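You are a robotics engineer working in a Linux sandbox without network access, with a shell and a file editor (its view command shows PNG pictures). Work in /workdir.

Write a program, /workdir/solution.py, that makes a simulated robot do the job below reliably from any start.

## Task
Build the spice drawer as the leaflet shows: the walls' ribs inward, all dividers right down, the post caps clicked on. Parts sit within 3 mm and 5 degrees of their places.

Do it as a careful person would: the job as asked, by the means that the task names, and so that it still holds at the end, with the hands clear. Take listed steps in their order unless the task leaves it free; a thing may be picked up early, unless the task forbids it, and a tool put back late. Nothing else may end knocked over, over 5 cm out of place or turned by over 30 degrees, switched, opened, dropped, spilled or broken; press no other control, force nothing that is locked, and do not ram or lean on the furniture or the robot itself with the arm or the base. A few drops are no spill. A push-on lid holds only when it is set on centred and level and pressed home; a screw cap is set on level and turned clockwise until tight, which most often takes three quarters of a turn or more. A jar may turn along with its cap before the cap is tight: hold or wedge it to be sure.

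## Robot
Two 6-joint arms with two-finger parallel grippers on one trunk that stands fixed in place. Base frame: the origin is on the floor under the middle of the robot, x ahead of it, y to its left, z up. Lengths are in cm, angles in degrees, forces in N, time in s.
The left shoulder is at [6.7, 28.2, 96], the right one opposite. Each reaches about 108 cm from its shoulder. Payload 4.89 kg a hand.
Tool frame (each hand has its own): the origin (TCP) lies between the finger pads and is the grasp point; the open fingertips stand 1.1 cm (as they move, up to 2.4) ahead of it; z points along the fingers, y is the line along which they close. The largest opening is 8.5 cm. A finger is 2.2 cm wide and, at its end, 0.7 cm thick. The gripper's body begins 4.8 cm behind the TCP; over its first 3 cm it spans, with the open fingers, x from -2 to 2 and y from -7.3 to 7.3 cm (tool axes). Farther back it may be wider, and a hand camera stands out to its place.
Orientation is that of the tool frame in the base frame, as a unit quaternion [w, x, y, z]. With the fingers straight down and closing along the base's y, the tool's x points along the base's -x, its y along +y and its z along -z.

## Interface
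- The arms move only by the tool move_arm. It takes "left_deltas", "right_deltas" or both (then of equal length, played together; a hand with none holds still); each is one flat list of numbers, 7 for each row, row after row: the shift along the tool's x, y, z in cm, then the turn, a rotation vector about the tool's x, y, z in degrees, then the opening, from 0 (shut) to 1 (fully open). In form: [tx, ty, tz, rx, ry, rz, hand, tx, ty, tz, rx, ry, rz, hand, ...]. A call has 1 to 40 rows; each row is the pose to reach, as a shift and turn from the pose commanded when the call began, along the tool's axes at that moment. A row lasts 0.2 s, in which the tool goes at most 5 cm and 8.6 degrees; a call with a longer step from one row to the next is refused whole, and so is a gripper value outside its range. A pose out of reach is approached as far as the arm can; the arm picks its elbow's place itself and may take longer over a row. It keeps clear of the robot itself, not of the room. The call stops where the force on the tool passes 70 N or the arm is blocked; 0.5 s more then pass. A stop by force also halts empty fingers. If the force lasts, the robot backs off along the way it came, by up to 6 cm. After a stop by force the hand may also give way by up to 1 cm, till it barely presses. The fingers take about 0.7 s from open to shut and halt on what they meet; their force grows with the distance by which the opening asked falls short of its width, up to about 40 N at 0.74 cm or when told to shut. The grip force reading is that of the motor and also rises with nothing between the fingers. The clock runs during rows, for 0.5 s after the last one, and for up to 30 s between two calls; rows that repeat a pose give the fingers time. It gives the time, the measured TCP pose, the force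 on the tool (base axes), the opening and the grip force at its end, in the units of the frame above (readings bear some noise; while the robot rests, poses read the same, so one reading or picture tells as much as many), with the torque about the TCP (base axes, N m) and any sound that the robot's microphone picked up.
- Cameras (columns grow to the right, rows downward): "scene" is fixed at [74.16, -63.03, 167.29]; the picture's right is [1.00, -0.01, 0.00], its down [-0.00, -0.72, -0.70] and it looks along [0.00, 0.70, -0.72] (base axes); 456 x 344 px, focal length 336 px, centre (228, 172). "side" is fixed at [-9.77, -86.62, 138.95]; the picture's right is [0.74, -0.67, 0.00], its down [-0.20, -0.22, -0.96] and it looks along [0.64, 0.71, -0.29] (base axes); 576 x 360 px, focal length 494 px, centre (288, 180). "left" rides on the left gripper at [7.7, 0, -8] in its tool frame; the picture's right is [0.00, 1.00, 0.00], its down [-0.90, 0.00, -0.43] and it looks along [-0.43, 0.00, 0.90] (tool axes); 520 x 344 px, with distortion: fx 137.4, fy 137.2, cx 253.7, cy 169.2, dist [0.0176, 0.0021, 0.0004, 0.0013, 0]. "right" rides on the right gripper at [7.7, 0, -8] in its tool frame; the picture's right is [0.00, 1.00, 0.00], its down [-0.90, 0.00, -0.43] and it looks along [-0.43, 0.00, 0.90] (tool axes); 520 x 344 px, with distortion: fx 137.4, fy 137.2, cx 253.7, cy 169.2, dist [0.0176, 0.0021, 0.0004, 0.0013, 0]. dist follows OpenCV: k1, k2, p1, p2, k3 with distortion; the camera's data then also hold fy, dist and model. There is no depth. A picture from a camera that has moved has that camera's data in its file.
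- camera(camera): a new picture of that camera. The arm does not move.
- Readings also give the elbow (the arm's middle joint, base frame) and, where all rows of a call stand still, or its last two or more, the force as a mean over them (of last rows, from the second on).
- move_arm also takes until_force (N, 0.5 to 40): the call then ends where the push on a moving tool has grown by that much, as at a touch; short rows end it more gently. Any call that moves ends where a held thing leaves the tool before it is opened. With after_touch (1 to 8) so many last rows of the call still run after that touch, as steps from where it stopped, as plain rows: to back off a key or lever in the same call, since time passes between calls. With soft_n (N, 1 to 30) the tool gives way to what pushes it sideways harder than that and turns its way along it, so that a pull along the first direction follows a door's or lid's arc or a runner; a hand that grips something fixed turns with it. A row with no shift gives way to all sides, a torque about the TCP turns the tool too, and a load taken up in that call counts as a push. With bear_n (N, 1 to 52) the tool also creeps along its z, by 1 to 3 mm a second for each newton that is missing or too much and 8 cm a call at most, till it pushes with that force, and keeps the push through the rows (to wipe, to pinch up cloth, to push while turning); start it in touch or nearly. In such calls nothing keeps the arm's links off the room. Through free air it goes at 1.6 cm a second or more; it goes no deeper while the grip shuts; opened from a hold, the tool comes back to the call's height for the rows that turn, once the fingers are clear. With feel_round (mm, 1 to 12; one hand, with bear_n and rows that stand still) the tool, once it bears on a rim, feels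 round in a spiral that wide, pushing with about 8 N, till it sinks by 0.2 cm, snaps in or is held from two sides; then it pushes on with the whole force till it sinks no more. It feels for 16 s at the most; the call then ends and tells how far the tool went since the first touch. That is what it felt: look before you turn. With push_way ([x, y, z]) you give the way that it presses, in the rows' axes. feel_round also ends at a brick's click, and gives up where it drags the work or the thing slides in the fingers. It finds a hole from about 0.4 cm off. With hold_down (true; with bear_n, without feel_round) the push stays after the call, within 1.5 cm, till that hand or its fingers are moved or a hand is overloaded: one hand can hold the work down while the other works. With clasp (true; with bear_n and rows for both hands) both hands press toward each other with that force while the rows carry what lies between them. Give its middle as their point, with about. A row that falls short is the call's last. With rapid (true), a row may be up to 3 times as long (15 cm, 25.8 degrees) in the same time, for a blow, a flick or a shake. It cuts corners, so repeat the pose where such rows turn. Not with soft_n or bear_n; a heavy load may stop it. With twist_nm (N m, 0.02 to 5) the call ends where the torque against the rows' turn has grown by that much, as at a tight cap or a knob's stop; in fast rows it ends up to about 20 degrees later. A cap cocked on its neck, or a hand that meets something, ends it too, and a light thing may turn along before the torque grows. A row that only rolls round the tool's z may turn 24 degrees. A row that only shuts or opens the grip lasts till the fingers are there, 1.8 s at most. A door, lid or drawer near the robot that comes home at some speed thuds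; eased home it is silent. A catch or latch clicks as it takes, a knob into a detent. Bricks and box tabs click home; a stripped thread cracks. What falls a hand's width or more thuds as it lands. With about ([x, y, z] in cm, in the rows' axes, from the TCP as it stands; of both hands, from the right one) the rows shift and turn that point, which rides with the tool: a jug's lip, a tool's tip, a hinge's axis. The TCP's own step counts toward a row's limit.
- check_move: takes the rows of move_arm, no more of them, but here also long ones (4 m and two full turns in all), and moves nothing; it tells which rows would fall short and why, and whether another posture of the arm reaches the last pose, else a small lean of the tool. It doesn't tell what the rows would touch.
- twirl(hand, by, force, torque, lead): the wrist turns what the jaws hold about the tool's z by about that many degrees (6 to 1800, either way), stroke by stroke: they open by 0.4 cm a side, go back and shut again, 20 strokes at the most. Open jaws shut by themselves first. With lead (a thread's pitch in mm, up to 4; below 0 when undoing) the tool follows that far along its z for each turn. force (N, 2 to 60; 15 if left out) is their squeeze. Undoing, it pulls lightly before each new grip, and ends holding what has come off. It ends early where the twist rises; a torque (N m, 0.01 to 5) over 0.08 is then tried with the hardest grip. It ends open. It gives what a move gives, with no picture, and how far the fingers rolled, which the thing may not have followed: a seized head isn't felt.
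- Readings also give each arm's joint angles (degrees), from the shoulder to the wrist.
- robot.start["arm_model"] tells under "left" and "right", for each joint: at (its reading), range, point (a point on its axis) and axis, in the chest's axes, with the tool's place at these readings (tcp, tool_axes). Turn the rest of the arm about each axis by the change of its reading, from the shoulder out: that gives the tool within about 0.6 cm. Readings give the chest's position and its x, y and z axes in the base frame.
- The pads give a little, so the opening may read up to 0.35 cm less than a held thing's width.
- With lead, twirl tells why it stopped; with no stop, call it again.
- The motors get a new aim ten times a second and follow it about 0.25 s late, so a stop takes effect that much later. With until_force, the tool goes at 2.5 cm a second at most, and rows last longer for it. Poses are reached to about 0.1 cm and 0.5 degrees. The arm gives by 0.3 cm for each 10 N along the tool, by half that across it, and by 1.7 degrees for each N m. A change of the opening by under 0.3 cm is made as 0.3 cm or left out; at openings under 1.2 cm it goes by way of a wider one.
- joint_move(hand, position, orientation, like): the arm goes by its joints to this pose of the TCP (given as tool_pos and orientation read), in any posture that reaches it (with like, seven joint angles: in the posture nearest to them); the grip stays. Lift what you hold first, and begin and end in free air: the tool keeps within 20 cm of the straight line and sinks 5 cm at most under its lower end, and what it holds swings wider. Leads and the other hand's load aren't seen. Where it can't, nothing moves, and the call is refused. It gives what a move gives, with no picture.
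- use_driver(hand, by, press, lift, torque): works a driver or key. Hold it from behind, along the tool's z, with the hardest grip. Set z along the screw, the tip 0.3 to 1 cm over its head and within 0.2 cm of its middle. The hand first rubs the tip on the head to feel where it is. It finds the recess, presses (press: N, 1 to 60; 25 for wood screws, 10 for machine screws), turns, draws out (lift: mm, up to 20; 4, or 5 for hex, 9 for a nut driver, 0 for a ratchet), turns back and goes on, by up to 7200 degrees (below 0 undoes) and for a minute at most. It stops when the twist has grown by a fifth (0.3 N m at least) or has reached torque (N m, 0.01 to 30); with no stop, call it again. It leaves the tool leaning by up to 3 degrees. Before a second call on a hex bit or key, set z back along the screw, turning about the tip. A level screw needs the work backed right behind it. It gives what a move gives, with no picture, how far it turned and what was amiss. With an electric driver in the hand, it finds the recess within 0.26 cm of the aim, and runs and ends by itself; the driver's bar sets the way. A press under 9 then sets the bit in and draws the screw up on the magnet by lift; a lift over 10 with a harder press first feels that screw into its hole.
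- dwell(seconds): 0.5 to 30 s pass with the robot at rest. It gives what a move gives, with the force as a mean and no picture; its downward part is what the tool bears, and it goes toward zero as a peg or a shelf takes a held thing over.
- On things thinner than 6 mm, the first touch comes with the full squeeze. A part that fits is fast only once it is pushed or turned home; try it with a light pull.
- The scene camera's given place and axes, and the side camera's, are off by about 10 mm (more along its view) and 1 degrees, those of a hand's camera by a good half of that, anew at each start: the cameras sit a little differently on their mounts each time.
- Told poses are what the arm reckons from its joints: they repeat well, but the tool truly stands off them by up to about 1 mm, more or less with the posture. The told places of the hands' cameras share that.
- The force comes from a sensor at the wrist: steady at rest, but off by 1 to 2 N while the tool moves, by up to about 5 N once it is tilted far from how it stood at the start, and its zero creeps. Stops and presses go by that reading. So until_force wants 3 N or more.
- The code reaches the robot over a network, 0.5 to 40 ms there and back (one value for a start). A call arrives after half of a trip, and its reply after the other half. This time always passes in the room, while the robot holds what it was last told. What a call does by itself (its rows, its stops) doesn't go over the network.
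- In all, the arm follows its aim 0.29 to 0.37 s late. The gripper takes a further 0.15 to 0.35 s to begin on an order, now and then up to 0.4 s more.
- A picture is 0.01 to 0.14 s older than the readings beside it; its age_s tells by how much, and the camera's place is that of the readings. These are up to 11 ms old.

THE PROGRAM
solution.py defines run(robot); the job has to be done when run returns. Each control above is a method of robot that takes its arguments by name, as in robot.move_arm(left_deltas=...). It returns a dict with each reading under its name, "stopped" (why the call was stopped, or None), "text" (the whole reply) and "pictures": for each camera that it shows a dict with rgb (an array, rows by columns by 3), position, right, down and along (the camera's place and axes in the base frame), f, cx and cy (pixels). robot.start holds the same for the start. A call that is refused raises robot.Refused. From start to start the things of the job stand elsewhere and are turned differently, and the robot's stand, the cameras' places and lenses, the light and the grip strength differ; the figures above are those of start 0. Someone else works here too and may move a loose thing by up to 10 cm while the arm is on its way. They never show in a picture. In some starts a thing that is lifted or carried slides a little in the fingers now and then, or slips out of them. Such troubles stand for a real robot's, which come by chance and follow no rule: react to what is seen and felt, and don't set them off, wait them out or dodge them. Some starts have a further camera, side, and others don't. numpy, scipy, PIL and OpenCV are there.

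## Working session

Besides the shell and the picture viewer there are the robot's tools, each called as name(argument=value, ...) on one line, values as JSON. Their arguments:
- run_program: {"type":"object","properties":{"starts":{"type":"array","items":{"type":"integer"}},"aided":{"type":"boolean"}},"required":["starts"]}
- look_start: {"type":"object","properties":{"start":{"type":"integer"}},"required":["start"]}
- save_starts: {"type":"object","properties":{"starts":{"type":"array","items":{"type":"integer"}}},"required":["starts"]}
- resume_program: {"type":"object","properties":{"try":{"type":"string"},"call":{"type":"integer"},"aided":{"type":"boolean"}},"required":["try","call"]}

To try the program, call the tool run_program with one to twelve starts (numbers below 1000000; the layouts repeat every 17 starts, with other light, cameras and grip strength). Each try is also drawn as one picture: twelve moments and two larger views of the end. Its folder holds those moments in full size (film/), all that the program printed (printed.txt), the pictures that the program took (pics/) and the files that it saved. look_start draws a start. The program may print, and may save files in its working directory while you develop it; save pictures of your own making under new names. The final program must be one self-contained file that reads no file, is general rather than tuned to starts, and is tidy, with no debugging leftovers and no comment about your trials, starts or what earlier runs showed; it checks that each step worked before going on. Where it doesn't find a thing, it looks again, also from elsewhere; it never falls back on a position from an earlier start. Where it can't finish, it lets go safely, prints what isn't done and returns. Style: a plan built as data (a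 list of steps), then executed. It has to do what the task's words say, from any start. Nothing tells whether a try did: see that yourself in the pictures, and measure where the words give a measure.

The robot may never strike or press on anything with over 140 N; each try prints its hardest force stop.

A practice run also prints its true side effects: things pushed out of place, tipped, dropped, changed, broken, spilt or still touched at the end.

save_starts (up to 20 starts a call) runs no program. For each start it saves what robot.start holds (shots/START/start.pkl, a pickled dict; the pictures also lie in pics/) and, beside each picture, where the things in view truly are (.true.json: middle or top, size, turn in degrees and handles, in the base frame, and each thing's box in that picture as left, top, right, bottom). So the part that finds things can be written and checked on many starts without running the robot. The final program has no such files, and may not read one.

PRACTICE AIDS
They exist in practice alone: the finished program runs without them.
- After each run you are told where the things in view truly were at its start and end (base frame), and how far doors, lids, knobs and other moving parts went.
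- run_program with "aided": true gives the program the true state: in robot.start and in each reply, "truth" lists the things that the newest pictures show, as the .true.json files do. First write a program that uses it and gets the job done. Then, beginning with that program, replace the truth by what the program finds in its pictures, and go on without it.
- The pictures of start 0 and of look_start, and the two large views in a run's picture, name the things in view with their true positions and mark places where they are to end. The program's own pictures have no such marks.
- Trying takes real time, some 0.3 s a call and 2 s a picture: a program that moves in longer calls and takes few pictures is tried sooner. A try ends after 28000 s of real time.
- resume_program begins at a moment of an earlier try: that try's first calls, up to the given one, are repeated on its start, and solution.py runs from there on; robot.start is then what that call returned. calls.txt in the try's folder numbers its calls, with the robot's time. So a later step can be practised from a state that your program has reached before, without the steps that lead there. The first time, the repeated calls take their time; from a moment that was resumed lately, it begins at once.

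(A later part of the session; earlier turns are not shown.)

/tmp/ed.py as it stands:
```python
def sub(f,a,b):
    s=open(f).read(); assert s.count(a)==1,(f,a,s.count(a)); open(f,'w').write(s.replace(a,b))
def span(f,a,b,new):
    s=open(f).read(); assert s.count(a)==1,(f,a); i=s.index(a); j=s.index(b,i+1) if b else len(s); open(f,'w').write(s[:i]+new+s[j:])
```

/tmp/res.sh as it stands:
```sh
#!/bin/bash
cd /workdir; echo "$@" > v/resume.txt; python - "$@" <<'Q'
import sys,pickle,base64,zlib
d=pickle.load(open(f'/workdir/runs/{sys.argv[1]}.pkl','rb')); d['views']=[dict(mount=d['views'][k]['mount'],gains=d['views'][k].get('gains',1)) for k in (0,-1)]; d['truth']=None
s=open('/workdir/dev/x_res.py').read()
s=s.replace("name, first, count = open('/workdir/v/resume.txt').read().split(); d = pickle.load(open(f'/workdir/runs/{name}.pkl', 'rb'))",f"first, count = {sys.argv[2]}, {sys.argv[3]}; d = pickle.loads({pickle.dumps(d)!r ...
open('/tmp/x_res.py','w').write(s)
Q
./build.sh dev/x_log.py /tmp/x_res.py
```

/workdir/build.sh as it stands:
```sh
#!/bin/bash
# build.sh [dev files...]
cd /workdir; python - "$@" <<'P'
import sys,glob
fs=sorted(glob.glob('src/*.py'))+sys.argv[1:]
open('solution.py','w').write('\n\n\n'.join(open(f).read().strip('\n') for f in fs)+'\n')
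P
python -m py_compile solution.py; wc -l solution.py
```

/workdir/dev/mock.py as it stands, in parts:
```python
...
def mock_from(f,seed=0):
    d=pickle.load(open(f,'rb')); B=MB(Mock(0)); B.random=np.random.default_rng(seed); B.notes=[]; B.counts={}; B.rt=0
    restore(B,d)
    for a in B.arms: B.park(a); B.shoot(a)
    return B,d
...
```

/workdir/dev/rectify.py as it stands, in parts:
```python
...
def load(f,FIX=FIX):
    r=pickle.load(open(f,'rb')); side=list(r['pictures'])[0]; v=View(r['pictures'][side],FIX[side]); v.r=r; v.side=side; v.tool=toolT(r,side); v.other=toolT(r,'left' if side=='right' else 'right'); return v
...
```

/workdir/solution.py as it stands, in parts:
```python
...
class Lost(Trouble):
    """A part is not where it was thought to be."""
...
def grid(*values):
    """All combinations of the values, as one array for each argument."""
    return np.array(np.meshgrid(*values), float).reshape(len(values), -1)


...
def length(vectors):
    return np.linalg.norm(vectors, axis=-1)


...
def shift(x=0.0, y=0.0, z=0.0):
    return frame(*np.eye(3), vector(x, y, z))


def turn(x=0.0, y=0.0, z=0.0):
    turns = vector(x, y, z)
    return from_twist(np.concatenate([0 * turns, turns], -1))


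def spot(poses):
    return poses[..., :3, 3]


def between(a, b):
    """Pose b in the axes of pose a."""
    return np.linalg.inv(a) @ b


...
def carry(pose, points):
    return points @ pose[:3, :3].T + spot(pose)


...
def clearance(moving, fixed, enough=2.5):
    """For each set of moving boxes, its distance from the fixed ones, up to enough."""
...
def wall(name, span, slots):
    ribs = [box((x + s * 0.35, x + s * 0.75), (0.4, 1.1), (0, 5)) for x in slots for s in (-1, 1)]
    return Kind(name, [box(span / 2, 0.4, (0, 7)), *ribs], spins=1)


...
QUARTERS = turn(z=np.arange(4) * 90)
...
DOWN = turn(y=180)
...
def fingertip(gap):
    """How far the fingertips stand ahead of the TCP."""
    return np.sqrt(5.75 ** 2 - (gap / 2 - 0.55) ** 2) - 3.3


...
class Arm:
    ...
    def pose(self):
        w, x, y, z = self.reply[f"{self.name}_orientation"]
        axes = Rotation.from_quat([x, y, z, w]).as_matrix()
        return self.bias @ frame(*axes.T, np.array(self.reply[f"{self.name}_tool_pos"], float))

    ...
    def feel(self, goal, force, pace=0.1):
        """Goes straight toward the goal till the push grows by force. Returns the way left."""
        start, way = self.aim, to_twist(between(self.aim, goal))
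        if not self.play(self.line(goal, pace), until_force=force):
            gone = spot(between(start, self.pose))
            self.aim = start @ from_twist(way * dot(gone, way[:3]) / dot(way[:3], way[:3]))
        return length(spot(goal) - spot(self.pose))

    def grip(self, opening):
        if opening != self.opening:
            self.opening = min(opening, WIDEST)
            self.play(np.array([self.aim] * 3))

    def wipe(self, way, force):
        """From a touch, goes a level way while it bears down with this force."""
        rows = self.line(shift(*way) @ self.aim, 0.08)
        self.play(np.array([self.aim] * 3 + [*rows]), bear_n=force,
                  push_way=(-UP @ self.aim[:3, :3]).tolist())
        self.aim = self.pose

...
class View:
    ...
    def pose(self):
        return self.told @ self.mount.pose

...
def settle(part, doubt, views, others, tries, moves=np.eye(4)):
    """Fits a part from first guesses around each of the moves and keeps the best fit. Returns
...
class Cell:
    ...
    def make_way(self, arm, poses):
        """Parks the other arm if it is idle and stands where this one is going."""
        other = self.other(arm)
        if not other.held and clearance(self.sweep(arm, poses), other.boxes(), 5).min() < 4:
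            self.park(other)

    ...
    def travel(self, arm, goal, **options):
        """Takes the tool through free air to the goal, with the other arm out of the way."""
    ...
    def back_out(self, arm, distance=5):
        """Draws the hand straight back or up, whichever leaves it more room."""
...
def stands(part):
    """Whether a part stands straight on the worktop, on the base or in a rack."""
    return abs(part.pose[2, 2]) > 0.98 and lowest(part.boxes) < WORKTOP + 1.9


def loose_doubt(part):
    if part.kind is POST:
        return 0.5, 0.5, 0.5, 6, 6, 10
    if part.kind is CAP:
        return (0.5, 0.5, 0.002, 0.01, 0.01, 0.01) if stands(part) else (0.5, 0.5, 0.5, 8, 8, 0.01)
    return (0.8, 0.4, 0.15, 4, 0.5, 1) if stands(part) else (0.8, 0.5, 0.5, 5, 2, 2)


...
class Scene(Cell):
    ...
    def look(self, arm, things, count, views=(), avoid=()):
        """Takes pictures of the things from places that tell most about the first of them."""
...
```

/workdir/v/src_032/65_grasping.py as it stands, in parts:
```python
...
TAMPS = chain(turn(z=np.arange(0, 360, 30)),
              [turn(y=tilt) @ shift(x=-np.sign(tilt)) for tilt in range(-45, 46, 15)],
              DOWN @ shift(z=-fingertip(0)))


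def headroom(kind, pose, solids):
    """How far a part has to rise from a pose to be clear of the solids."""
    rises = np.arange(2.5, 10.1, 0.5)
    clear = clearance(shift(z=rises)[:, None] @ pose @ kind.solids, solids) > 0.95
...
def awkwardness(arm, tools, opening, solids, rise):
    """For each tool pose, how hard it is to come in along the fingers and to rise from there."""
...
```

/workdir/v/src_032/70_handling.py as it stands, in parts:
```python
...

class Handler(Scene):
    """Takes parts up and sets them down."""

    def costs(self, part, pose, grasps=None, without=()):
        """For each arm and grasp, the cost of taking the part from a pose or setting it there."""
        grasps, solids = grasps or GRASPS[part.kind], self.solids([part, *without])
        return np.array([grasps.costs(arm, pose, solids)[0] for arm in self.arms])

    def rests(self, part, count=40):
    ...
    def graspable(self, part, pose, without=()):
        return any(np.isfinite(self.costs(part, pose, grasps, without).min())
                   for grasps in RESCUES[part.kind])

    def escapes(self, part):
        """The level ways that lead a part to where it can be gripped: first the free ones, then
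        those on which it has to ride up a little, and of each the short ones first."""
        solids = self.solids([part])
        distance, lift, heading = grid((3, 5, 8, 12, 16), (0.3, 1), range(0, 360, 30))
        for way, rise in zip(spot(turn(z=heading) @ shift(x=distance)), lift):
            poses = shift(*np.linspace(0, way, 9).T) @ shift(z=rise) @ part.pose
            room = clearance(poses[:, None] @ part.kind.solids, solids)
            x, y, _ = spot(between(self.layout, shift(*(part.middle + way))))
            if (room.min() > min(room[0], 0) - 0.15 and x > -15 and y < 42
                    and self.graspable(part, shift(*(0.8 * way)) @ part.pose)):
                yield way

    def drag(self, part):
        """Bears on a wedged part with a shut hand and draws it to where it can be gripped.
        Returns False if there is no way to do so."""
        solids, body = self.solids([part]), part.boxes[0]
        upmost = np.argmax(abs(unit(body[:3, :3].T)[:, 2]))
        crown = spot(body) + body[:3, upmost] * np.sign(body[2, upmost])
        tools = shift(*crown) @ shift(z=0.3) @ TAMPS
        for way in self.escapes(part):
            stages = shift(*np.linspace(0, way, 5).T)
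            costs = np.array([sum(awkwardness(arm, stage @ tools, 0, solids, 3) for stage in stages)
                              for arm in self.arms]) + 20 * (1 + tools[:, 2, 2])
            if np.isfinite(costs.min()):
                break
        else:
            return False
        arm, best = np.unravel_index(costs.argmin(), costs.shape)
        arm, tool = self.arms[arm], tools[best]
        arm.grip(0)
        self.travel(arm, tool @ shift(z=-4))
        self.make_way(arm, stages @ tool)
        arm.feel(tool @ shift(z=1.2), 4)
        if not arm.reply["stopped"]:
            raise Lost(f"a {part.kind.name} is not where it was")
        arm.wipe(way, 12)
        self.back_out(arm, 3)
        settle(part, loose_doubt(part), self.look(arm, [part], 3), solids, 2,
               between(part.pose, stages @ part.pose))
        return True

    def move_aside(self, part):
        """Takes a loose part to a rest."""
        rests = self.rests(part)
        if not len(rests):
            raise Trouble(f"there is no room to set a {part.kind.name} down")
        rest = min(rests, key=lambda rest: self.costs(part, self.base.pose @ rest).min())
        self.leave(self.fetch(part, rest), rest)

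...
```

```bash
cd /workdir && export OMP_NUM_THREADS=1 OPENBLAS_NUM_THREADS=1 && cat /tmp/ed.py; cat dev/x_log.py dev/x_drop.py dev/x_res.py; grep -n "def stands" -A8 src/*.py; grep -n "def settle" -A25 src/*.py; grep -n "def loose_doubt" -A8 src/*.py; ls runs | tail -40; python - <<'E'
import pickle,glob,numpy as np
out=[]
for r in sorted(glob.glob('/workdir/runs/041_*')):
    f=sorted(glob.glob(r+'/s*.pkl'))
    if f:
        d=pickle.load(open(f[-1],'rb')); L=d['layout']; out.append(round(float(np.degrees(np.arctan2(L[1,0],L[0,0]))),1))
print(out)
E
```

```text
def sub(f,a,b):
    s=open(f).read(); assert s.count(a)==1,(f,a,s.count(a)); open(f,'w').write(s.replace(a,b))
def span(f,a,b,new):
    s=open(f).read(); assert s.count(a)==1,(f,a); i=s.index(a); j=s.index(b,i+1) if b else len(s); open(f,'w').write(s[:i]+new+s[j:])
import sys, time, pickle, functools, traceback
np.set_printoptions(precision=2, suppress=True, linewidth=200)
_T0 = time.time(); _S = {'clock': 0, 'n': 0, 'depth': 0, 'pics': 0, 'truth': None, 'B': None}
_LOG = open('log.txt', 'w')
def _log(*a):
    print(f"[{_S['clock']:6.1f} c{_S['n']}]" + ' ' * _S['depth'], *a, flush=True, file=_LOG)
    if a[0] in ('!!', 'STOP', 'END real') and _S.setdefault('said', 0) < 0 or a[0] == 'END real': _S['said'] += 1; print(f"c{_S['n']}", *[str(x)[:110] for x in a])
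def _move(r, k): return r.move_arm(**k)
class _Spy:
    def __init__(s, r): s.r, s.start, s.Refused = r, r.start, r.Refused
    def move_arm(s, **k):
        _S['n'] += 1; o = _move(s.r, k); _S['clock'] = o['clock']
        h = [l for l in o['text'].split('\n') if 'heard' in l]
        if h: _log('SOUND', h)
        if o['stopped'] and 'as much as was asked' not in o['stopped']: _log('STOP', o['stopped'], [o[a + '_tool_pos'] for a in ('left', 'right') if a + '_deltas' in k])
        return o
    def camera(s, **k):
        _S['n'] += 1; o = s.r.camera(**k); _S['pics'] += 1; _S['truth'] = o.get('truth'); return o
def _f(x):
    if isinstance(x, Arm): return x.name
    if isinstance(x, Thing): return f"{x.kind.name}@{spot(x.pose)}"
    if isinstance(x, Kind): return x.name
    if isinstance(x, np.ndarray) and x.shape == (4, 4): return str(spot(x))
    if isinstance(x, (list, tuple)): return '[' + ','.join(map(_f, x)) + ']' if len(x) < 5 else f'<{len(x)}>'
    if isinstance(x, View): return 'v'
    if isinstance(x, Grasps): return 'G'
    if isinstance(x, np.ndarray) and x.ndim > 1: return 'A'
    if isinstance(x, float): return f'{x:.2f}'
    return str(x)
def _wrap(cls, name, after=None):
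    fn = getattr(cls, name)
    @functools.wraps(fn)
    def w(self, *a, **k):
        _log(name, *map(_f, a)); _S['depth'] += 1
        try:
            o = fn(self, *a, **k)
            if after: after(self, o, *a)
            return o
        except Trouble as e:
            if not getattr(e, 'said', 0): e.said = 1; _log('!!', type(e).__name__, e)
            raise
        except Exception as e:
            if not getattr(e, 'said', 0): e.said = 1; _log('!! BUG', traceback.format_exc()); print('BUG', repr(e))
            raise
        finally: _S['depth'] -= 1
    setattr(cls, name, w)
def _tilt(T): return f"{np.degrees(np.arccos(-T[2,2])):.0f}"
def _after_scheme(s, o, part, place):
    if not o[1]: return _log('-> no grasp')
    G = o[1]; T = G.tools[o[2]] @ shift(z=fingertip(G.width))
    _log('->', o[0].name, 'set', RESCUES[part.kind].index(G), f'x{T[0,3]:.1f} z{T[2,3]:.1f} t{np.degrees(np.arctan2(-T[0,2],-T[2,2])):.0f}', 'rest', _f(o[3]))
_measure = Handler.measure
def _vd(views): return [dict(told=v.told, mount=v.mount.pose, arms=v.arms, lens=v.lens, image=v.image.clip(0, 255).round().astype(np.uint8), filled=v.filled.astype(np.uint8), faint=v.faint, gains=v.gains.copy()) for v in views]
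def _meas(s, part, doubt, views, *a):
    p0, b0 = part.pose, s.base.pose
    dump = dict(views=_vd(views),
                kind=part.kind.name, pose=p0, base=b0, built=[(k.name, n) for k, n in s.built], others=s.solids([part, s.base]), doubt=doubt, truth=_S['truth'])
    try: return _measure(s, part, doubt, views, *a)
    finally:
        dump.update(pose1=part.pose, base1=s.base.pose); pickle.dump(dump, open(f"m{_S['n']:04d}.pkl", 'wb'))
        _log('measure', len(views), 'part', to_twist(between(p0, part.pose)), 'base', to_twist(between(b0, s.base.pose))[[0, 1, 5]],
             f'q {quality(part, views, s.solids([part])):.2f} {quality(s.base, views, s.solids([s.base])):.2f}', 'rel', to_twist(between(s.base.pose, part.pose))[:3])
Handler.measure = _meas
_locate = Handler.locate
def _loc(s, part, views):
    p0 = part.pose
    try: _locate(s, part, views)
    finally: _log('locate', to_twist(between(p0, part.pose)), f'q {quality(part, views, s.solids([part])):.2f}', np.array(evidence(part, part.kind.outline, views[-1:], s.solids([part]))))
Handler.locate = _loc
_grip = Arm.grip
def _gr(s, o):
    _grip(s, o)
    if o == 0: _log('gap', s.gap, s.reply[s.name + '_finger_force'], 'F', s.reply[s.name + '_wrist_force'])
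Arm.grip = _gr
_press = Arm.press
def _pr(s, f):
    z = s.pose[2, 3]; o = _press(s, f); _log('press', f, f'sank {z - o[2, 3]:.2f}'); return o
Arm.press = _pr
_wipe = Arm.wipe
def _wi(s, way, f):
    p = spot(s.pose); _wipe(s, way, f); _log('wipe', s.name, way, 'went', spot(s.pose) - p, 'tilt', _tilt(s.pose), 'F', s.reply[s.name + '_wrist_force'])
Arm.wipe = _wi
_feel = Arm.feel
def _fe(s, goal, force, pace=0.1):
    o = _feel(s, goal, force, pace)
    if 'pitch' in _S and s.held: _S['pitch'].append(s.pitch)
    if s.reply['stopped'] or o > 0.45: _log(f'feel {force} left {o:.2f}', 'F', s.reply[s.name + '_wrist_force'], 'T', s.reply[s.name + '_ft_torque'], 'miss', spot(s.pose) - spot(goal))
    return o
Arm.feel = _fe
for _n in 'get_bearings stage_caps install slide take leave hover insert let_go free_hands put_aside review hand_over recover tamp drag move_aside'.split():
    if hasattr(Builder, _n): _wrap([c for c in Builder.__mro__ if _n in c.__dict__][0], _n)
_wrap(Handler, 'scheme', _after_scheme)
_wrap(Handler, 'meeting', lambda s, o, *a: _log('meet at', spot(o[0]), o[0][:3, 2], 'tool', spot(o[1]), o[1][:3, 2]))
_wrap(Handler, 'inspect', lambda s, o, arm, part, *a: _log('inspected', to_twist(between(s.layout, part.pose)).round(1), 'up', part.pose[2, :3]))
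_wrap(Builder, 'shove', lambda s, o, arm, goal: _log('shoved', round(o, 2), to_twist(between(goal, s.base.pose)), 'F', arm.reply[arm.name + '_wrist_force'], 'T', arm.reply[arm.name + '_ft_torque']))
_lower = Builder.lower
def _lo(s, arm, tool, height):
    _S['pitch'] = []; o = _lower(s, arm, tool, height); _log('lower', f'{height:.1f}', 'pitch', np.array(_S.pop('pitch')), '->', o and np.array(o)); return o
Builder.lower = _lo
_stock = Scene.take_stock
def _st(s, views):
    dump = dict(views=_vd(views), parts=[(p.kind.name, p.pose) for p in s.parts], base=s.base.pose, layout=s.layout, built=[(k.name, n) for k, n in s.built], truth=_S['truth'],
                sought=s.sought and (s.sought.kind.name, s.sought.pose))
    try: _stock(s, views)
    finally:
        dump.update(parts1=[(p.kind.name, p.pose) for p in s.parts], base1=s.base.pose, missing=[k.name for k in s.missing()])
        pickle.dump(dump, open(f"s{_S['n']:04d}.pkl", 'wb'))
Scene.take_stock = _st
_astray = Builder.astray
def _as(s, *a):
    o = _astray(s, *a)
    if sys._getframe(1).f_code.co_name == 'confirm': _log('astray', np.array(o))
    if sys._getframe(1).f_code.co_name == 'review':
        L = sys._getframe(1).f_locals; _log('built', L['kind'].name.replace(' ', '_'), L['number'], np.array([L['mark'], *o]))
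    return o
Builder.astray = _as
_wrap(Scene, 'take_stock', lambda s, o, *a: _log('stock', [k.name for k in s.missing()], [(p.kind.name, to_twist(between(s.layout, p.pose)).round(1).tolist()) for p in s.parts[::-1]]))
PLAN = [(w, getattr(Builder, a.__name__), *d) for w, a, *d in PLAN]
_run = run
def run(robot):
    try: _run(_Spy(robot))
    finally: _log('END real', round(time.time() - _T0), 'pics', _S['pics'])
_DROP = dict(rng=None, left=None, arm=None, done=set())
_P = {CAP: 0.04, POST: 0.0, LONG_WALL: 0.2, SHORT_WALL: 0.25, LONG_DIVIDER: 0.4, CROSS_DIVIDER: 0.4}
_seize0 = Handler.seize
def _seize(s, arm, part, *a):
    _seize0(s, arm, part, *a)
    if _DROP['rng'] is None: _DROP['rng'] = np.random.default_rng(int(abs(s.layout[:2, 3]).sum() * 1e5) % 99991)
    rng = _DROP['rng']; key = (part.kind.name, len(s.built))
    if key not in _DROP['done'] and rng.random() < _P[part.kind]:
        _DROP.update(left=int(rng.uniform(4, 20) if rng.random() < 0.85 else rng.uniform(20, 32)), arm=arm)
    _DROP['done'].add(key)
Handler.seize = _seize
def _move(r, k):
    arm = _DROP['arm']; name = arm and arm.name + '_deltas'
    if name in k and _DROP['left'] is not None:
        rows = np.reshape(k[name], (-1, 7)); at = _DROP['left']
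        if not arm.held: _DROP['left'] = None
        elif at >= len(rows): _DROP['left'] -= len(rows)
        else:
            _DROP['left'] = None
            rows = np.vstack([rows, rows[-1:], rows[-1:]])[:at + 3][:40]; rows[at:, 6] = min((arm.gap + (1.6 if arm.held.kind is POST else 0.7)) / 8.5, 1)
            o = dict(r.move_arm(**{name: rows.ravel().tolist()})); o['stopped'] = 'DROP: the held thing left the tool'
            return o
    return r.move_arm(**k)
_attempt = Builder.attempt
def _att(s, action, *details):
    stuck, n = 0, 0
    while True:
        mark = (len(s.built), len(_DROP['done']))
        try:
            if n: s.recover(stray=stuck > 0)
            return action(s, *details)
        except Trouble:
            n += 1; stuck = stuck + 1 if mark == (len(s.built), len(_DROP['done'])) else 0
            if stuck > 2: raise
Builder.attempt = _att
# resume harness: restores the builder from a survey dump (v/resume.txt: dump, first plan step, number of steps)
def run(robot):
    name, first, count = open('/workdir/v/resume.txt').read().split(); d = pickle.load(open(f'/workdir/runs/{name}.pkl', 'rb')); K = {k.name: k for k in HOMES}
    spy = _Spy(robot); B = Builder(spy)
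    B.layout = d['layout']; B.base = Thing(BASE, d['base1']); B.built = [(K[k], n) for k, n in d['built']]; B.base.kind = B.shape(); B.due = list(B.built)
    B.fixed = B.layout @ np.concatenate([FURNITURE, STANDS]); B.parts = [Thing(K[k], p) for k, p in d['parts1']]
    for a, v in zip(B.arms, (d['views'][0], d['views'][-1])): a.mount.pose = v['mount']; a.gains[:] = v.get('gains', 1); B.shoot(a)
    try:
        for _, action, *details in PLAN[int(first):int(first) + int(count)]: B.attempt(action, *details, tries=3)
    except Trouble as e: print('FAILED', e)
    _log('END real', round(time.time() - _T0))
src/60_looking.py:18:def stands(part):
src/60_looking.py-19-    """Whether a part stands straight on the worktop, on the base or in a rack."""
src/60_looking.py-20-    return abs(part.pose[2, 2]) > 0.98 and lowest(part.boxes) < WORKTOP + 1.9
src/60_looking.py-21-
src/60_looking.py-22-
src/60_looking.py-23-def loose_doubt(part):
src/60_looking.py-24-    if part.kind is POST:
src/60_looking.py-25-        return 0.5, 0.5, 0.5, 6, 6, 10
src/60_looking.py-26-    if part.kind is CAP:
src/40_vision.py:192:def settle(part, doubt, views, others, tries, moves=np.eye(4)):
src/40_vision.py-193-    """Fits a part from first guesses around each of the moves and keeps the best fit. Returns
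src/40_vision.py-194-    its quality."""
src/40_vision.py-195-    scatter = np.random.default_rng(0).uniform(-1, 1, (tries, 6)) * doubt
src/40_vision.py-196-    scatter *= np.linspace(0, 1.5, tries)[:, None] ** 0.5
src/40_vision.py-197-    fits = [Thing(part.kind, pose) for pose in chain(part.pose, moves, from_twist(scatter))]
src/40_vision.py-198-    for fit in fits:
src/40_vision.py-199-        refine({fit: doubt}, views, others, (5, 3, 2, 1.5))
src/40_vision.py-200-    counts = np.array([evidence(fit, part.kind.edges, views, others) for fit in fits])
src/40_vision.py-201-    part.pose = fits[np.argmax(counts @ (1, -0.25))].pose
src/40_vision.py-202-    refine({part: doubt}, views, others, (1.5, 1.5))
src/40_vision.py-203-    return quality(part, views, others)
src/40_vision.py-204-
src/40_vision.py-205-
src/40_vision.py-206-def reconsider(part, doubt, views, others, tries, moves):
src/40_vision.py-207-    """Fits a part where it is thought to be, unless it fits clearly better after one of the
src/40_vision.py-208-    moves. Returns the quality of the fit."""
src/40_vision.py-209-    rival = Thing(part.kind, part.pose)
src/40_vision.py-210-    mark = settle(part, doubt, views, others, tries)
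src/40_vision.py-211-    better = settle(rival, doubt, views, others, 1, moves)
src/40_vision.py-212-    if better > 1.15 * mark:
src/40_vision.py-213-        part.pose, mark = rival.pose, better
src/40_vision.py-214-    return mark
src/40_vision.py-215-
src/40_vision.py-216-
src/40_vision.py-217-def white(base, views):
src/60_looking.py:23:def loose_doubt(part):
src/60_looking.py-24-    if part.kind is POST:
src/60_looking.py-25-        return 0.5, 0.5, 0.5, 6, 6, 10
src/60_looking.py-26-    if part.kind is CAP:
src/60_looking.py-27-        return (0.5, 0.5, 0.002, 0.01, 0.01, 0.01) if stands(part) else (0.5, 0.5, 0.5, 8, 8, 0.01)
src/60_looking.py-28-    return (0.8, 0.4, 0.15, 4, 0.5, 1) if stands(part) else (0.8, 0.5, 0.5, 5, 2, 2)
src/60_looking.py-29-
src/60_looking.py-30-
src/60_looking.py-31-def flips(part):
037_start2020
037_start2045
037_start2078
037_start2107
037_start2116
038_start151
038_start152
038_start153
038_start154
038_start155
038_start156
038_start157
038_start158
038_start159
038_start160
038_start161
038_start162
039_start163
039_start164
039_start165
039_start166
039_start167
039_start168
039_start169
039_start170
039_start171
039_start172
039_start173
039_start174
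040_start164
041_start175
041_start176
041_start177
041_start178
041_start179
041_start180
041_start181
041_start182
041_start183
041_start184
[-0.0, -0.1, -0.0, -0.0, 0.0, -0.0, -0.0, -0.0, -0.1, -0.0]
```

```bash
cd /workdir && export OMP_NUM_THREADS=1 OPENBLAS_NUM_THREADS=1 && python - <<'E'
exec(open('/tmp/ed.py').read())
sub('src/65_grasping.py','''              DOWN @ shift(z=-fingertip(0)))

''','''              DOWN @ shift(z=-fingertip(0)))

# The upright hand with just one side of its tips over that point, for a point close to a wall.
SIDE_TAMPS = QUARTERS @ shift(x=1) @ DOWN @ shift(z=-fingertip(0))

''')
sub('src/70_handling.py','''class Handler(Scene):''','''def stances(part):
    """A part's pose and, for a leaning plate, the pose to which it tips upright on its foot."""
    if not part.kind.plate or abs(part.pose[2, 2]) < 0.7:
        return [part.pose]
    foot = part.pose @ shift(z=part.kind.height * (part.pose[2, 2] < 0))
    lean = np.degrees(np.arctan(foot[2, 1] / foot[2, 2]))
    return [part.pose, foot @ turn(x=-lean) @ between(foot, part.pose)]


class Handler(Scene):''')
span('src/70_handling.py','    def escapes(self, part):','    def move_aside(self, part):','''    def escapes(self, part):
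        """The courses, to a stance and then level, that lead a part to where it can be gripped.
        Free ones come before those on which it has to ride up a little, short ones before long."""
        solids = self.solids([part])
        distance, lift, heading = grid((3, 5, 8, 12, 16), (0.3, 1), range(0, 360, 30))
        for stance in stances(part):
            for way, rise in zip(spot(turn(z=heading) @ shift(x=distance)), lift):
                poses = shift(*np.linspace(0, way, 9).T) @ stance
                room = clearance((shift(z=rise) @ poses)[:, None] @ part.kind.solids, solids)
                x, y, _ = spot(between(self.layout, shift(*(part.middle + way))))
                if (room.min() > min(room[0], 0) - 0.15 and x > -15 and y < 42
                        and self.graspable(part, shift(*(0.8 * way)) @ stance)):
                    yield np.array([part.pose, *poses[::2]])

    def drag(self, part):
        """Bears on a wedged part with a shut hand and draws it to where it can be gripped.
        Returns False if there is no way to do so."""
        solids, upmost = self.solids([part]), np.argmax(abs(part.pose[2, :3]))
        crown = part.kind.solids[0] @ shift(*np.eye(3)[upmost] * np.sign(part.pose[2, upmost]))
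        tamps = shift(z=0.3) @ np.concatenate([TAMPS, SIDE_TAMPS])
        flaws = np.r_[20 * (1 + TAMPS[:, 2, 2]), [3] * len(SIDE_TAMPS)]
        for course in self.escapes(part):
            stages = shift(*spot(course @ crown).T)
            costs = flaws + [sum(awkwardness(arm, stage @ tamps, 0, solids, 3) for stage in stages)
                             for arm in self.arms]
            if np.isfinite(costs.min()):
                break
        else:
            return False
        arm, best = np.unravel_index(costs.argmin(), costs.shape)
        arm, tools = self.arms[arm], stages @ tamps[best]
        arm.grip(0)
        self.travel(arm, tools[0] @ shift(z=-4))
        self.make_way(arm, tools)
        arm.feel(tools[0] @ shift(z=1.2), 4)
        if not arm.reply["stopped"]:
            raise Lost(f"a {part.kind.name} is not where it was")
        for way in np.diff(spot(tools[[0, 1, -1]]), axis=0) * (1, 1, 0):
            if length(way) > 0.1:
                arm.wipe(way, 12)
        self.back_out(arm, 3)
        settle(part, loose_doubt(part), self.look(arm, [part], 3), solids, 2,
               between(part.pose, course))
        return True

''')
E
./build.sh; awk 'length>100' solution.py
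cat > /tmp/t_h.py <<'E'
exec(open('/workdir/dev/mock.py').read()); np.set_printoptions(precision=2,suppress=True,linewidth=200)
import time
for f in sys.argv[1:]:
  B,d=mock_from(f'/workdir/runs/{f}.pkl'); print(f,spot(B.layout),spot(between(B.layout,B.base.pose)))
  for p in B.parts:
    if stands(p) and abs(spot(between(B.layout,p.pose))[1])>20.5: continue
    solids,upmost=B.solids([p]),np.argmax(abs(p.pose[2,:3]))
    crown = p.kind.solids[0] @ shift(*np.eye(3)[upmost] * np.sign(p.pose[2, upmost]))
    tamps = shift(z=0.3) @ np.concatenate([TAMPS, SIDE_TAMPS]); t=time.time()
    for k,course in enumerate(B.escapes(p)):
        stages = shift(*spot(course @ crown).T)
        c=np.array([[awkwardness(arm, stage @ tamps, 0, solids, 3) for stage in stages] for arm in B.arms])
        print(p.kind.name,spot(between(B.layout,stages[[0,1,-1]])).tolist().__repr__()[:0],spot(between(B.layout,stages[[0,1,-1]])).ravel(),'free per stage',np.isfinite(c).sum(2).tolist(),'best',c.sum(1).min().round(2),np.unravel_index(c.sum(1).argmin(),c.sum(1).shape),round(time.time()-t,1))
        if k>3: break
E
ls runs/040_start164 runs/0*_start144 | head -30; python /tmp/t_h.py 041_start176/s1174 041_start180/s0979
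```

```text
2075 solution.py
runs/027_start144:
calls.txt
film
film.png
log.txt
m0063.pkl
m0085.pkl
m0106.pkl
m0117.pkl
m0134.pkl
m0145.pkl
m0162.pkl
m0172.pkl
m0188.pkl
m0199.pkl
m0217.pkl
m0231.pkl
m0261.pkl
m0282.pkl
m0300.pkl
m0317.pkl
m0331.pkl
m0424.pkl
m0439.pkl
m0470.pkl
m0495.pkl
m0519.pkl
m0544.pkl
m0627.pkl
m0642.pkl
041_start176/s1174 [77.28 -7.   92.6 ] [-3.64 -0.08 -0.06]
cross divider  [  2.28 -16.46   3.04   2.18 -18.48   3.47   5.18 -18.48   3.47] free per stage [[0, 0, 0, 0, 0, 0], [1, 54, 52, 52, 45, 45]] best 0.13 (np.int64(1), np.int64(87)) 1.2
cross divider  [  2.28 -16.46   3.04   2.18 -18.48   3.47   7.18 -18.48   3.47] free per stage [[0, 0, 0, 0, 0, 0], [1, 54, 52, 45, 31, 17]] best 0.13 (np.int64(1), np.int64(87)) 1.6
cross divider  [  2.28 -16.46   3.04   2.18 -18.48   3.47  10.18 -18.47   3.47] free per stage [[0, 0, 0, 0, 0, 0], [1, 54, 49, 23, 15, 21]] best 1.08 (np.int64(1), np.int64(87)) 2.0
cross divider  [  2.28 -16.46   3.04   2.18 -18.48   3.47 -13.82 -18.5    3.47] free per stage [[0, 0, 0, 2, 8, 6], [1, 54, 56, 56, 58, 29]] best 0.13 (np.int64(1), np.int64(87)) 2.7
cross divider  [  2.28 -16.46   3.04   2.18 -18.48   3.47   5.18 -18.48   3.47] free per stage [[0, 0, 0, 0, 0, 0], [1, 54, 52, 52, 45, 45]] best 0.13 (np.int64(1), np.int64(87)) 2.9
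041_start180/s0979 [77.39  7.94 92.61] [-3.74  0.09 -0.09]
cross divider  [ -1.38 -16.37   3.15  -1.43 -17.85   3.38   6.57 -17.85   3.38] free per stage [[0, 13, 13, 9, 8, 0], [1, 55, 49, 46, 31, 3]] best 2.14 (np.int64(1), np.int64(87)) 2.5
cross divider  [ -1.38 -16.37   3.15  -1.43 -17.85   3.38  -9.43 -17.86   3.38] free per stage [[0, 13, 17, 32, 34, 38], [1, 55, 55, 57, 57, 58]] best 0.07 (np.int64(1), np.int64(87)) 2.9
cross divider  [ -1.38 -16.37   3.15  -1.43 -17.85   3.38  10.57 -17.85   3.38] free per stage [[0, 13, 11, 8, 0, 0], [1, 55, 49, 31, 1, 7]] best inf (np.int64(0), np.int64(0)) 3.1
cross divider  [ -1.38 -16.37   3.15  -1.43 -17.85   3.38 -13.43 -17.86   3.38] free per stage [[0, 13, 29, 34, 38, 12], [1, 55, 57, 57, 58, 20]] best 0.07 (np.int64(1), np.int64(87)) 3.5
cross divider  [ -1.38 -16.37   3.15  -1.43 -17.85   3.38   6.57 -17.85   3.38] free per stage [[0, 13, 13, 9, 8, 0], [1, 55, 49, 46, 31, 3]] best 2.14 (np.int64(1), np.int64(87)) 4.8
```

```bash
cd /workdir && export OMP_NUM_THREADS=1 OPENBLAS_NUM_THREADS=1 && python - <<'E'
exec(open('/tmp/ed.py').read())
span('src/70_handling.py','    def escapes(self, part):','    def drag(self, part):','''    def escapes(self, part):
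        """The courses, to a stance and then level, that lead a part to where it can be gripped.
        Those on which it has to ride up a little, long ones and those to far off come later."""
        solids = self.solids([part])
        distance, lift, heading = grid((3, 5, 8, 12, 16), (0.3, 1), range(0, 360, 30))
        ways = spot(turn(z=heading) @ shift(x=distance))
        x, y, _ = carry(np.linalg.inv(self.layout), part.middle + ways).T
        flaws = 200 * lift + distance + 5 * np.maximum(np.minimum(x, ways[:, 0]), 0)
        order = [k for k in np.argsort(flaws, kind="stable") if x[k] > -15 and y[k] < 42]
        for stance in stances(part):
            for way, rise in zip(ways[order], lift[order]):
                poses = shift(*np.linspace(0, way, 9).T) @ stance
                room = clearance((shift(z=rise) @ poses)[:, None] @ part.kind.solids, solids)
                if (room.min() > min(room[0], 0) - 0.15
                        and self.graspable(part, shift(*(0.8 * way)) @ stance)):
                    yield np.array([part.pose, *poses[::2]])

''')
E
./build.sh; awk 'length>100' solution.py; ls runs/027_start144/s*.pkl runs/040_start164/ runs/039_start164 | head -40; cat v/resume.txt;  python /tmp/t_h.py 041_start176/s1174 041_start180/s0979
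```

```text
2078 solution.py
runs/027_start144/s0046.pkl
runs/027_start144/s0390.pkl
runs/027_start144/s0610.pkl
runs/027_start144/s0699.pkl
runs/027_start144/s0757.pkl
runs/027_start144/s0799.pkl
runs/027_start144/s0852.pkl

runs/039_start164:
calls.txt
film
film.png
pics
printed.txt
s1193.pkl
solution.py

runs/040_start164/:
calls.txt
film
film.png
log.txt
m0064.pkl
m0079.pkl
pics
printed.txt
s0125.pkl
solution.py
039_start164/s1193 10 3
041_start176/s1174 [77.28 -7.   92.6 ] [-3.64 -0.08 -0.06]
cross divider  [  2.28 -16.46   3.04   2.18 -18.48   3.47 -13.82 -18.5    3.47] free per stage [[0, 0, 0, 2, 8, 6], [1, 54, 56, 56, 58, 29]] best 0.13 (np.int64(1), np.int64(87)) 1.9
cross divider  [  2.28 -16.46   3.04   2.18 -18.48   3.47   5.18 -18.48   3.47] free per stage [[0, 0, 0, 0, 0, 0], [1, 54, 52, 52, 45, 45]] best 0.13 (np.int64(1), np.int64(87)) 2.0
cross divider  [  2.28 -16.46   3.04   2.18 -18.48   3.47   7.18 -18.48   3.47] free per stage [[0, 0, 0, 0, 0, 0], [1, 54, 52, 45, 31, 17]] best 0.13 (np.int64(1), np.int64(87)) 2.2
cross divider  [  2.28 -16.46   3.04   2.18 -18.48   3.47  10.18 -18.47   3.47] free per stage [[0, 0, 0, 0, 0, 0], [1, 54, 49, 23, 15, 21]] best 1.08 (np.int64(1), np.int64(87)) 2.3
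cross divider  [  2.28 -16.46   3.04   2.18 -18.48   3.47 -13.82 -18.5    3.47] free per stage [[0, 0, 0, 2, 8, 6], [1, 54, 56, 56, 58, 29]] best 0.13 (np.int64(1), np.int64(87)) 3.1
041_start180/s0979 [77.39  7.94 92.61] [-3.74  0.09 -0.09]
cross divider  [ -1.38 -16.37   3.15  -1.43 -17.85   3.38  -9.43 -17.86   3.38] free per stage [[0, 13, 17, 32, 34, 38], [1, 55, 55, 57, 57, 58]] best 0.07 (np.int64(1), np.int64(87)) 1.5
cross divider  [ -1.38 -16.37   3.15  -1.43 -17.85   3.38 -13.43 -17.86   3.38] free per stage [[0, 13, 29, 34, 38, 12], [1, 55, 57, 57, 58, 20]] best 0.07 (np.int64(1), np.int64(87)) 2.0
cross divider  [ -1.38 -16.37   3.15  -1.43 -17.85   3.38   6.57 -17.85   3.38] free per stage [[0, 13, 13, 9, 8, 0], [1, 55, 49, 46, 31, 3]] best 2.14 (np.int64(1), np.int64(87)) 2.4
cross divider  [ -1.38 -16.37   3.15  -1.43 -17.85   3.38  10.57 -17.85   3.38] free per stage [[0, 13, 11, 8, 0, 0], [1, 55, 49, 31, 1, 7]] best inf (np.int64(0), np.int64(0)) 2.5
cross divider  [ -1.38 -16.37   3.15  -1.43 -17.85   3.38  -9.43 -17.86   3.38] free per stage [[0, 13, 17, 32, 34, 38], [1, 55, 55, 57, 57, 58]] best 0.07 (np.int64(1), np.int64(87)) 3.1
```

```bash
cd /workdir && tail -4 runs/041_start176/calls.txt | cut -c1-200; /tmp/res.sh 041_start176/s1174 10 3
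```

```text
1177 2504.7 s move_arm
1178 2504.7 s camera
1179 2509.3 s move_arm
1180 2512.3 s move_arm
2215 solution.py
```

resume_program(try="041_start176", call=1180)

```text
start 176: the program ran to its end; ended at 2982 s after 233 calls; force stops 0; side effects: none; picture: runs/042_start176/film.png
truly, at the start (base frame, cm): corner post middle [62.1, 13.0, 95.5], turned -145.0 degrees; corner post middle [69.1, -36.2, 95.5], turned 170.0 degrees; corner post middle [63.8, 24.0, 95.9], turned -90.0 degrees; corner post middle [63.8, -38.0, 95.9], turned -90.0 degrees; long wall middle [84.3, 25.6, 95.1], turned 0.0 degrees; short wall middle [84.3, -43.3, 95.1], turned 180.0 degrees; long wall middle [84.3, 29.2, 95.1], turned 0.0 degrees; short wall middle [84.3, -46.9, 95.1], turned 180.0 degrees; long divider middle [84.3, 14.5, 94.1], turned 0.0 degrees; long divider middle [84.3, 18.1, 94.1], turned 0.0 degrees; long divider middle [84.3, 21.7, 94.1], turned 0.0 degrees; cross divider middle [84.3, -28.5, 94.1], turned 0.0 degrees; cross divider middle [84.3, -32.1, 94.1], turned 0.0 degrees; cross divider middle [84.3, -35.7, 94.1], turned 0.0 degrees; cross divider middle [84.3, -39.3, 94.1], turned 0.0 degrees; post cap middle [64.4, 30.1, 91.6], turned -91.0 degrees
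truly, at the end (base frame, cm): corner post middle [89.4, 7.9, 95.9], turned 90.0 degrees; corner post middle [89.3, -22.1, 95.9], turned 90.0 degrees; corner post middle [65.4, 8.0, 95.9], turned -90.0 degrees; corner post middle [65.3, -22.0, 95.9], turned -90.0 degrees; long wall middle [89.0, -7.0, 96.1], turned 90.0 degrees; short wall middle [77.5, 7.6, 96.1], turned -180.0 degrees; long wall middle [65.8, -6.9, 96.1], turned -90.0 degrees; short wall middle [77.4, -21.7, 96.1], turned 0.0 degrees; long divider middle [83.2, -7.1, 95.1], turned -90.0 degrees; long divider middle [71.6, -7.1, 95.1], turned 90.0 degrees; long divider middle [77.4, -7.1, 95.1], turned -90.0 degrees; cross divider middle [77.4, -15.7, 95.1], turned 0.0 degrees; cross divider middle [77.4, -4.1, 95.1], turned 180.0 degrees; cross divider middle [77.4, -9.9, 95.1], turned 0.0 degrees; cross divider middle [77.5, 1.7, 95.1], turned 180.0 degrees; post cap middle [65.4, 8.0, 100.3], turned -90.0 degrees
c233 END real 3196
```

```bash
cd /workdir; grep -v " built " runs/042_start176/log.txt | cut -c1-220 | head -90
```

```text
[   0.0 c2] install cross divider [0,1,2,3]
[   0.0 c2]  scheme cross divider@[ 79.43 -25.48  91.07] [0.   2.92 0.  ]
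[   0.0 c2]   -> no grasp
[   0.0 c2]  inspect right cross divider@[ 79.43 -25.48  91.07]
[2518.6 c6]   locate [-0.   -0.03  0.07 -0.02  0.01  0.  ] q 0.60 [33.65 58.  ]
[2518.6 c6]   inspected [  2.2 -18.5  -1.4 -23.3   0.4  -2.9] up [ 0.   -0.4   0.92]
[2518.6 c6]  scheme cross divider@[ 79.47 -25.54  91.16] [0.   2.92 0.  ]
[2518.6 c6]   -> no grasp
[2518.6 c6]  drag cross divider@[ 79.47 -25.54  91.16]
[2522.9 c7]   gap 0.0 33.0 F [2.4, -2.6, -2.9]
[2527.7 c9]   feel 4 left 0.82 F [2.0, -2.7, -1.9] T [0.43, 0.31, 0.0] miss [ 0.02 -0.03  0.82]
[2530.5 c10]   wipe right [-0.1  -1.98  0.  ] went [-0.11 -1.93  0.26] tilt 0 F [0.5, -2.9, 11.9]
[2541.7 c12]   wipe right [-16.   0.   0.] went [-15.81  -0.11  -0.15] tilt 1 F [4.9, -7.0, 12.5]
[2544.1 c13]   feel 25 left 0.77 F [1.9, -2.5, -2.7] T [0.38, 0.29, -0.02] miss [-0.19  0.1  -0.74]
[2551.8 c19]  scheme cross divider@[ 71.09 -24.6   90.92] [0.   2.92 0.  ]
[2551.8 c19]   -> right set 0 x8.7 z3.2 t8 rest None
[2551.8 c19]  inspect right cross divider@[ 71.09 -24.6   90.92]
[2558.7 c23]   locate [0.03 0.13 0.06 2.86 0.32 0.01] q 0.16 [ 2.05 34.  ]
[2558.7 c23]   !! Lost a cross divider is not where it was
[2558.7 c23] recover
[2558.7 c23]  free_hands
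[2627.9 c68]  review <20>
[2627.9 c68]  take_stock <20>
[2627.9 c68]   stock [] [('cross divider', [-12.8, -17.4, -1.3, 0.3, 82.7, -157.4])]
[2627.9 c68] install cross divider [0,1,2,3]
[2627.9 c68]  scheme cross divider@[ 64.42 -24.35  91.3 ] [0.   2.92 0.  ]
[2627.9 c68]   -> right set 0 x-2.9 z3.2 t-8 rest None
[2627.9 c68]  inspect right cross divider@[ 64.42 -24.35  91.3 ]
[2664.2 c72]   locate [-0.01 -0.19  0.13  0.01  0.    0.  ] q 0.42 [21.72 58.  ]
[2664.2 c72]   inspected [ -12.8  -17.4   -1.1    0.7   81.9 -157.8] up [-0.03 -0.82  0.58]
[2664.2 c72]  scheme cross divider@[ 64.44 -24.42  91.54] [0.   2.92 0.  ]
[2664.2 c72]   -> right set 0 x-2.9 z3.2 t-8 rest None
[2664.2 c72]  take right cross divider@[ 64.44 -24.42  91.54] G 103 [v,v]
[2672.0 c75]   locate [ 0.04  0.03 -0.    0.29 -0.07 -0.13] q 0.33 [ 5.83 54.  ]
[2677.7 c78]   gap 0.59 39.6 F [3.1, -3.4, -2.0]
[2681.9 c79]  insert right [0.   2.92 0.  ]
[2681.9 c79]   hover right [0.   2.92 0.  ]
[2686.5 c80]    STOP stopped in row 19 (right hand): the held thing left the tool; the commanded pose is now the measured one [[69.24, -25.01, 111.03]]
[2686.5 c80]    !! Lost a cross divider slipped out of the right hand
[2686.5 c80] recover
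[2686.5 c80]  free_hands
[2749.2 c122]  review <19>
[2749.2 c122]  take_stock <19>
[2749.2 c122]   stock [] [('cross divider', [-2.6, -22.9, 0.9, -35.9, 105.1, -106.0])]
[2749.2 c122] install cross divider [0,1,2,3]
[2749.2 c122]  scheme cross divider@[ 74.63 -29.89  93.48] [0.   2.92 0.  ]
[2749.2 c122]   -> right set 3 x0.0 z2.5 t29 rest None
[2749.2 c122]  inspect right cross divider@[ 74.63 -29.89  93.48]
[2784.5 c126]   locate [ 0.  0.  0. -0. -0.  0.] q 0.59 [39.12 66.  ]
[2784.5 c126]   inspected [  -2.7  -22.9    0.9  -36.   105.2 -105.9] up [ 0.   -1.    0.01]
[2784.5 c126]  scheme cross divider@[ 74.58 -29.86  93.51] [0.   2.92 0.  ]
[2784.5 c126]   -> right set 3 x0.0 z2.5 t29 rest None
[2784.5 c126]  take right cross divider@[ 74.58 -29.86  93.51] G 249 [v,v]
[2791.2 c129]   locate [-0.01  0.01  0.02 -0.05  0.01 -0.03] q 0.61 [27.22 44.  ]
[2796.9 c132]   gap 4.99 40.7 F [2.7, -3.7, -0.1]
[2801.3 c133]  hand_over right [0.   2.92 0.  ]
[2801.3 c133]   meeting right [0.   2.92 0.  ]
[2801.3 c133]    meet at [ 68.7   -8.98 107.44] [ 0.43  0.63 -0.65] tool [-8.73  0.    4.54] [ 0.  0. -1.]
[2807.1 c134]   inspect left cross divider@[ 68.48  -8.97 104.33] 3 A
[2816.4 c140]    locate [-0. -0.  0. -0.  0.  0.] q 0.68 [41.95 53.  ]
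[2816.4 c140]    inspected [ -8.8  -1.8  11.7 -38.2  17.5 -34.7] up [-0.07 -0.66  0.75]
[2823.5 c143]   locate [ 0.   -0.   -0.   -0.07 -0.01 -0.  ] q 0.66 [18.96 39.  ]
[2829.6 c146]   gap 0.59 39.8 F [0.6, 1.3, 0.0]
[2829.6 c146]   let_go right 11
[2841.1 c149]  insert left [0.   2.92 0.  ]
[2841.1 c149]   hover left [0.   2.92 0.  ]
[2851.1 c155]    measure 3 part [ 0.08  0.04 -0.04  0.46  0.05 -0.13] base [-0.    0.02  0.04] q 0.61 0.48 rel [0.11 2.88 7.99]
[2863.6 c161]   feel 8 left 0.37 F [-0.1, 0.5, 0.1] T [-0.08, 0.14, 0.05] miss [ 0.01 -0.06  0.37]
[2863.6 c161]   lower 7.5 pitch [0.12 0.12 0.12 0.12 0.  ] -> None
[2866.0 c163]  press 8 sank 0.01
[2866.0 c163]  let_go left
[2877.8 c170]  measure 3 part [-0.02 -0.06  0.08 -0.4   0.1   0.17] base [-0.02  0.01 -0.04] q 0.68 0.47 rel [-0.    2.86  0.07]
[2877.8 c170]  astray [0.11 0.09]
[2877.8 c170] free_hands
[2950.3 c216] review <20>
[2950.3 c216] take_stock <20>
[2950.3 c216]  stock [] []
[2950.3 c216] slide 0
[2969.6 c222]  gap 0.81 40.9 F [0.2, 0.1, -0.7]
[2969.6 c222]  shove left [77.28 -7.   92.6 ]
[2972.4 c224]   shoved 0.64 [-0.57 -0.08 -0.05  0.04 -0.06  0.2 ] F [-9.8, 1.2, 1.4] T [-0.05, 0.63, 0.0]
[2972.4 c224]  shove left [77.28 -7.   92.6 ]
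[2974.0 c226]   shoved 0.14 [ 0.06 -0.04 -0.05  0.04 -0.07  0.18] F [-6.4, -2.7, 1.0] T [-0.03, 0.56, 0.01]
[2974.0 c226]  shove left [77.28 -7.   92.6 ]
[2975.4 c228]   shoved 0.12 [ 0.06 -0.04 -0.04  0.06 -0.06  0.13] F [-6.2, -2.4, 1.3] T [0.03, 0.54, 0.0]
[2975.4 c228]  shove left [77.28 -7.   92.6 ]
[2976.8 c230]   shoved 0.08 [ 0.05 -0.05 -0.05  0.07 -0.05  0.02] F [-5.5, -4.1, 0.7] T [0.0, 0.53, 0.26]
[2976.8 c230]  let_go left
[2981.9 c233] END real 3196
```

View /workdir/runs/042_start176/film.png

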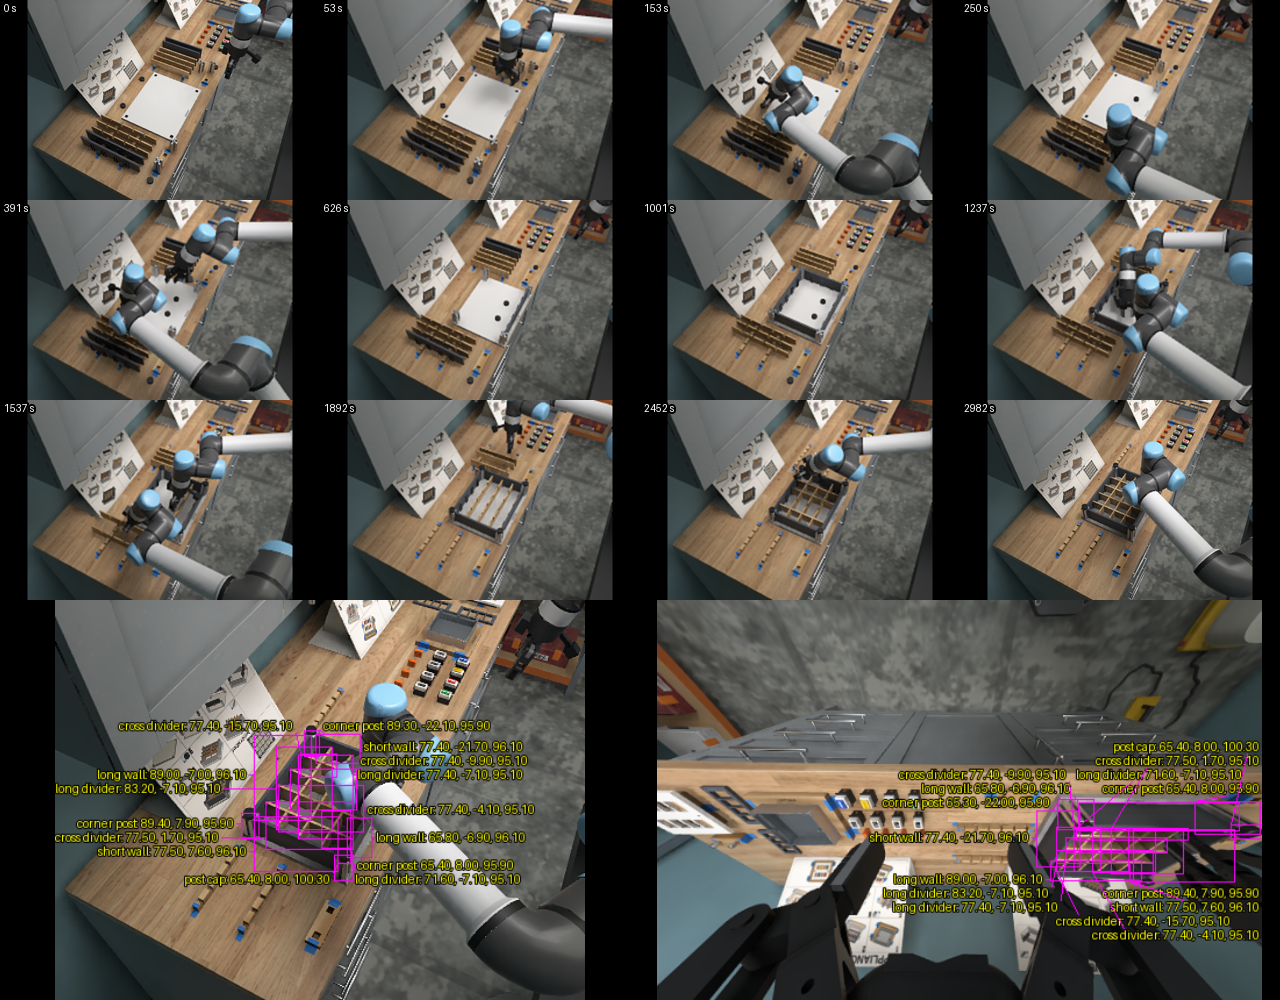

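```bash
cd /workdir && tail -2 runs/041_start180/calls.txt | cut -c1-200; /tmp/res.sh 041_start180/s0979 10 3
```

```text
984 2101.4 s move_arm
985 2105.1 s move_arm
2215 solution.py
```

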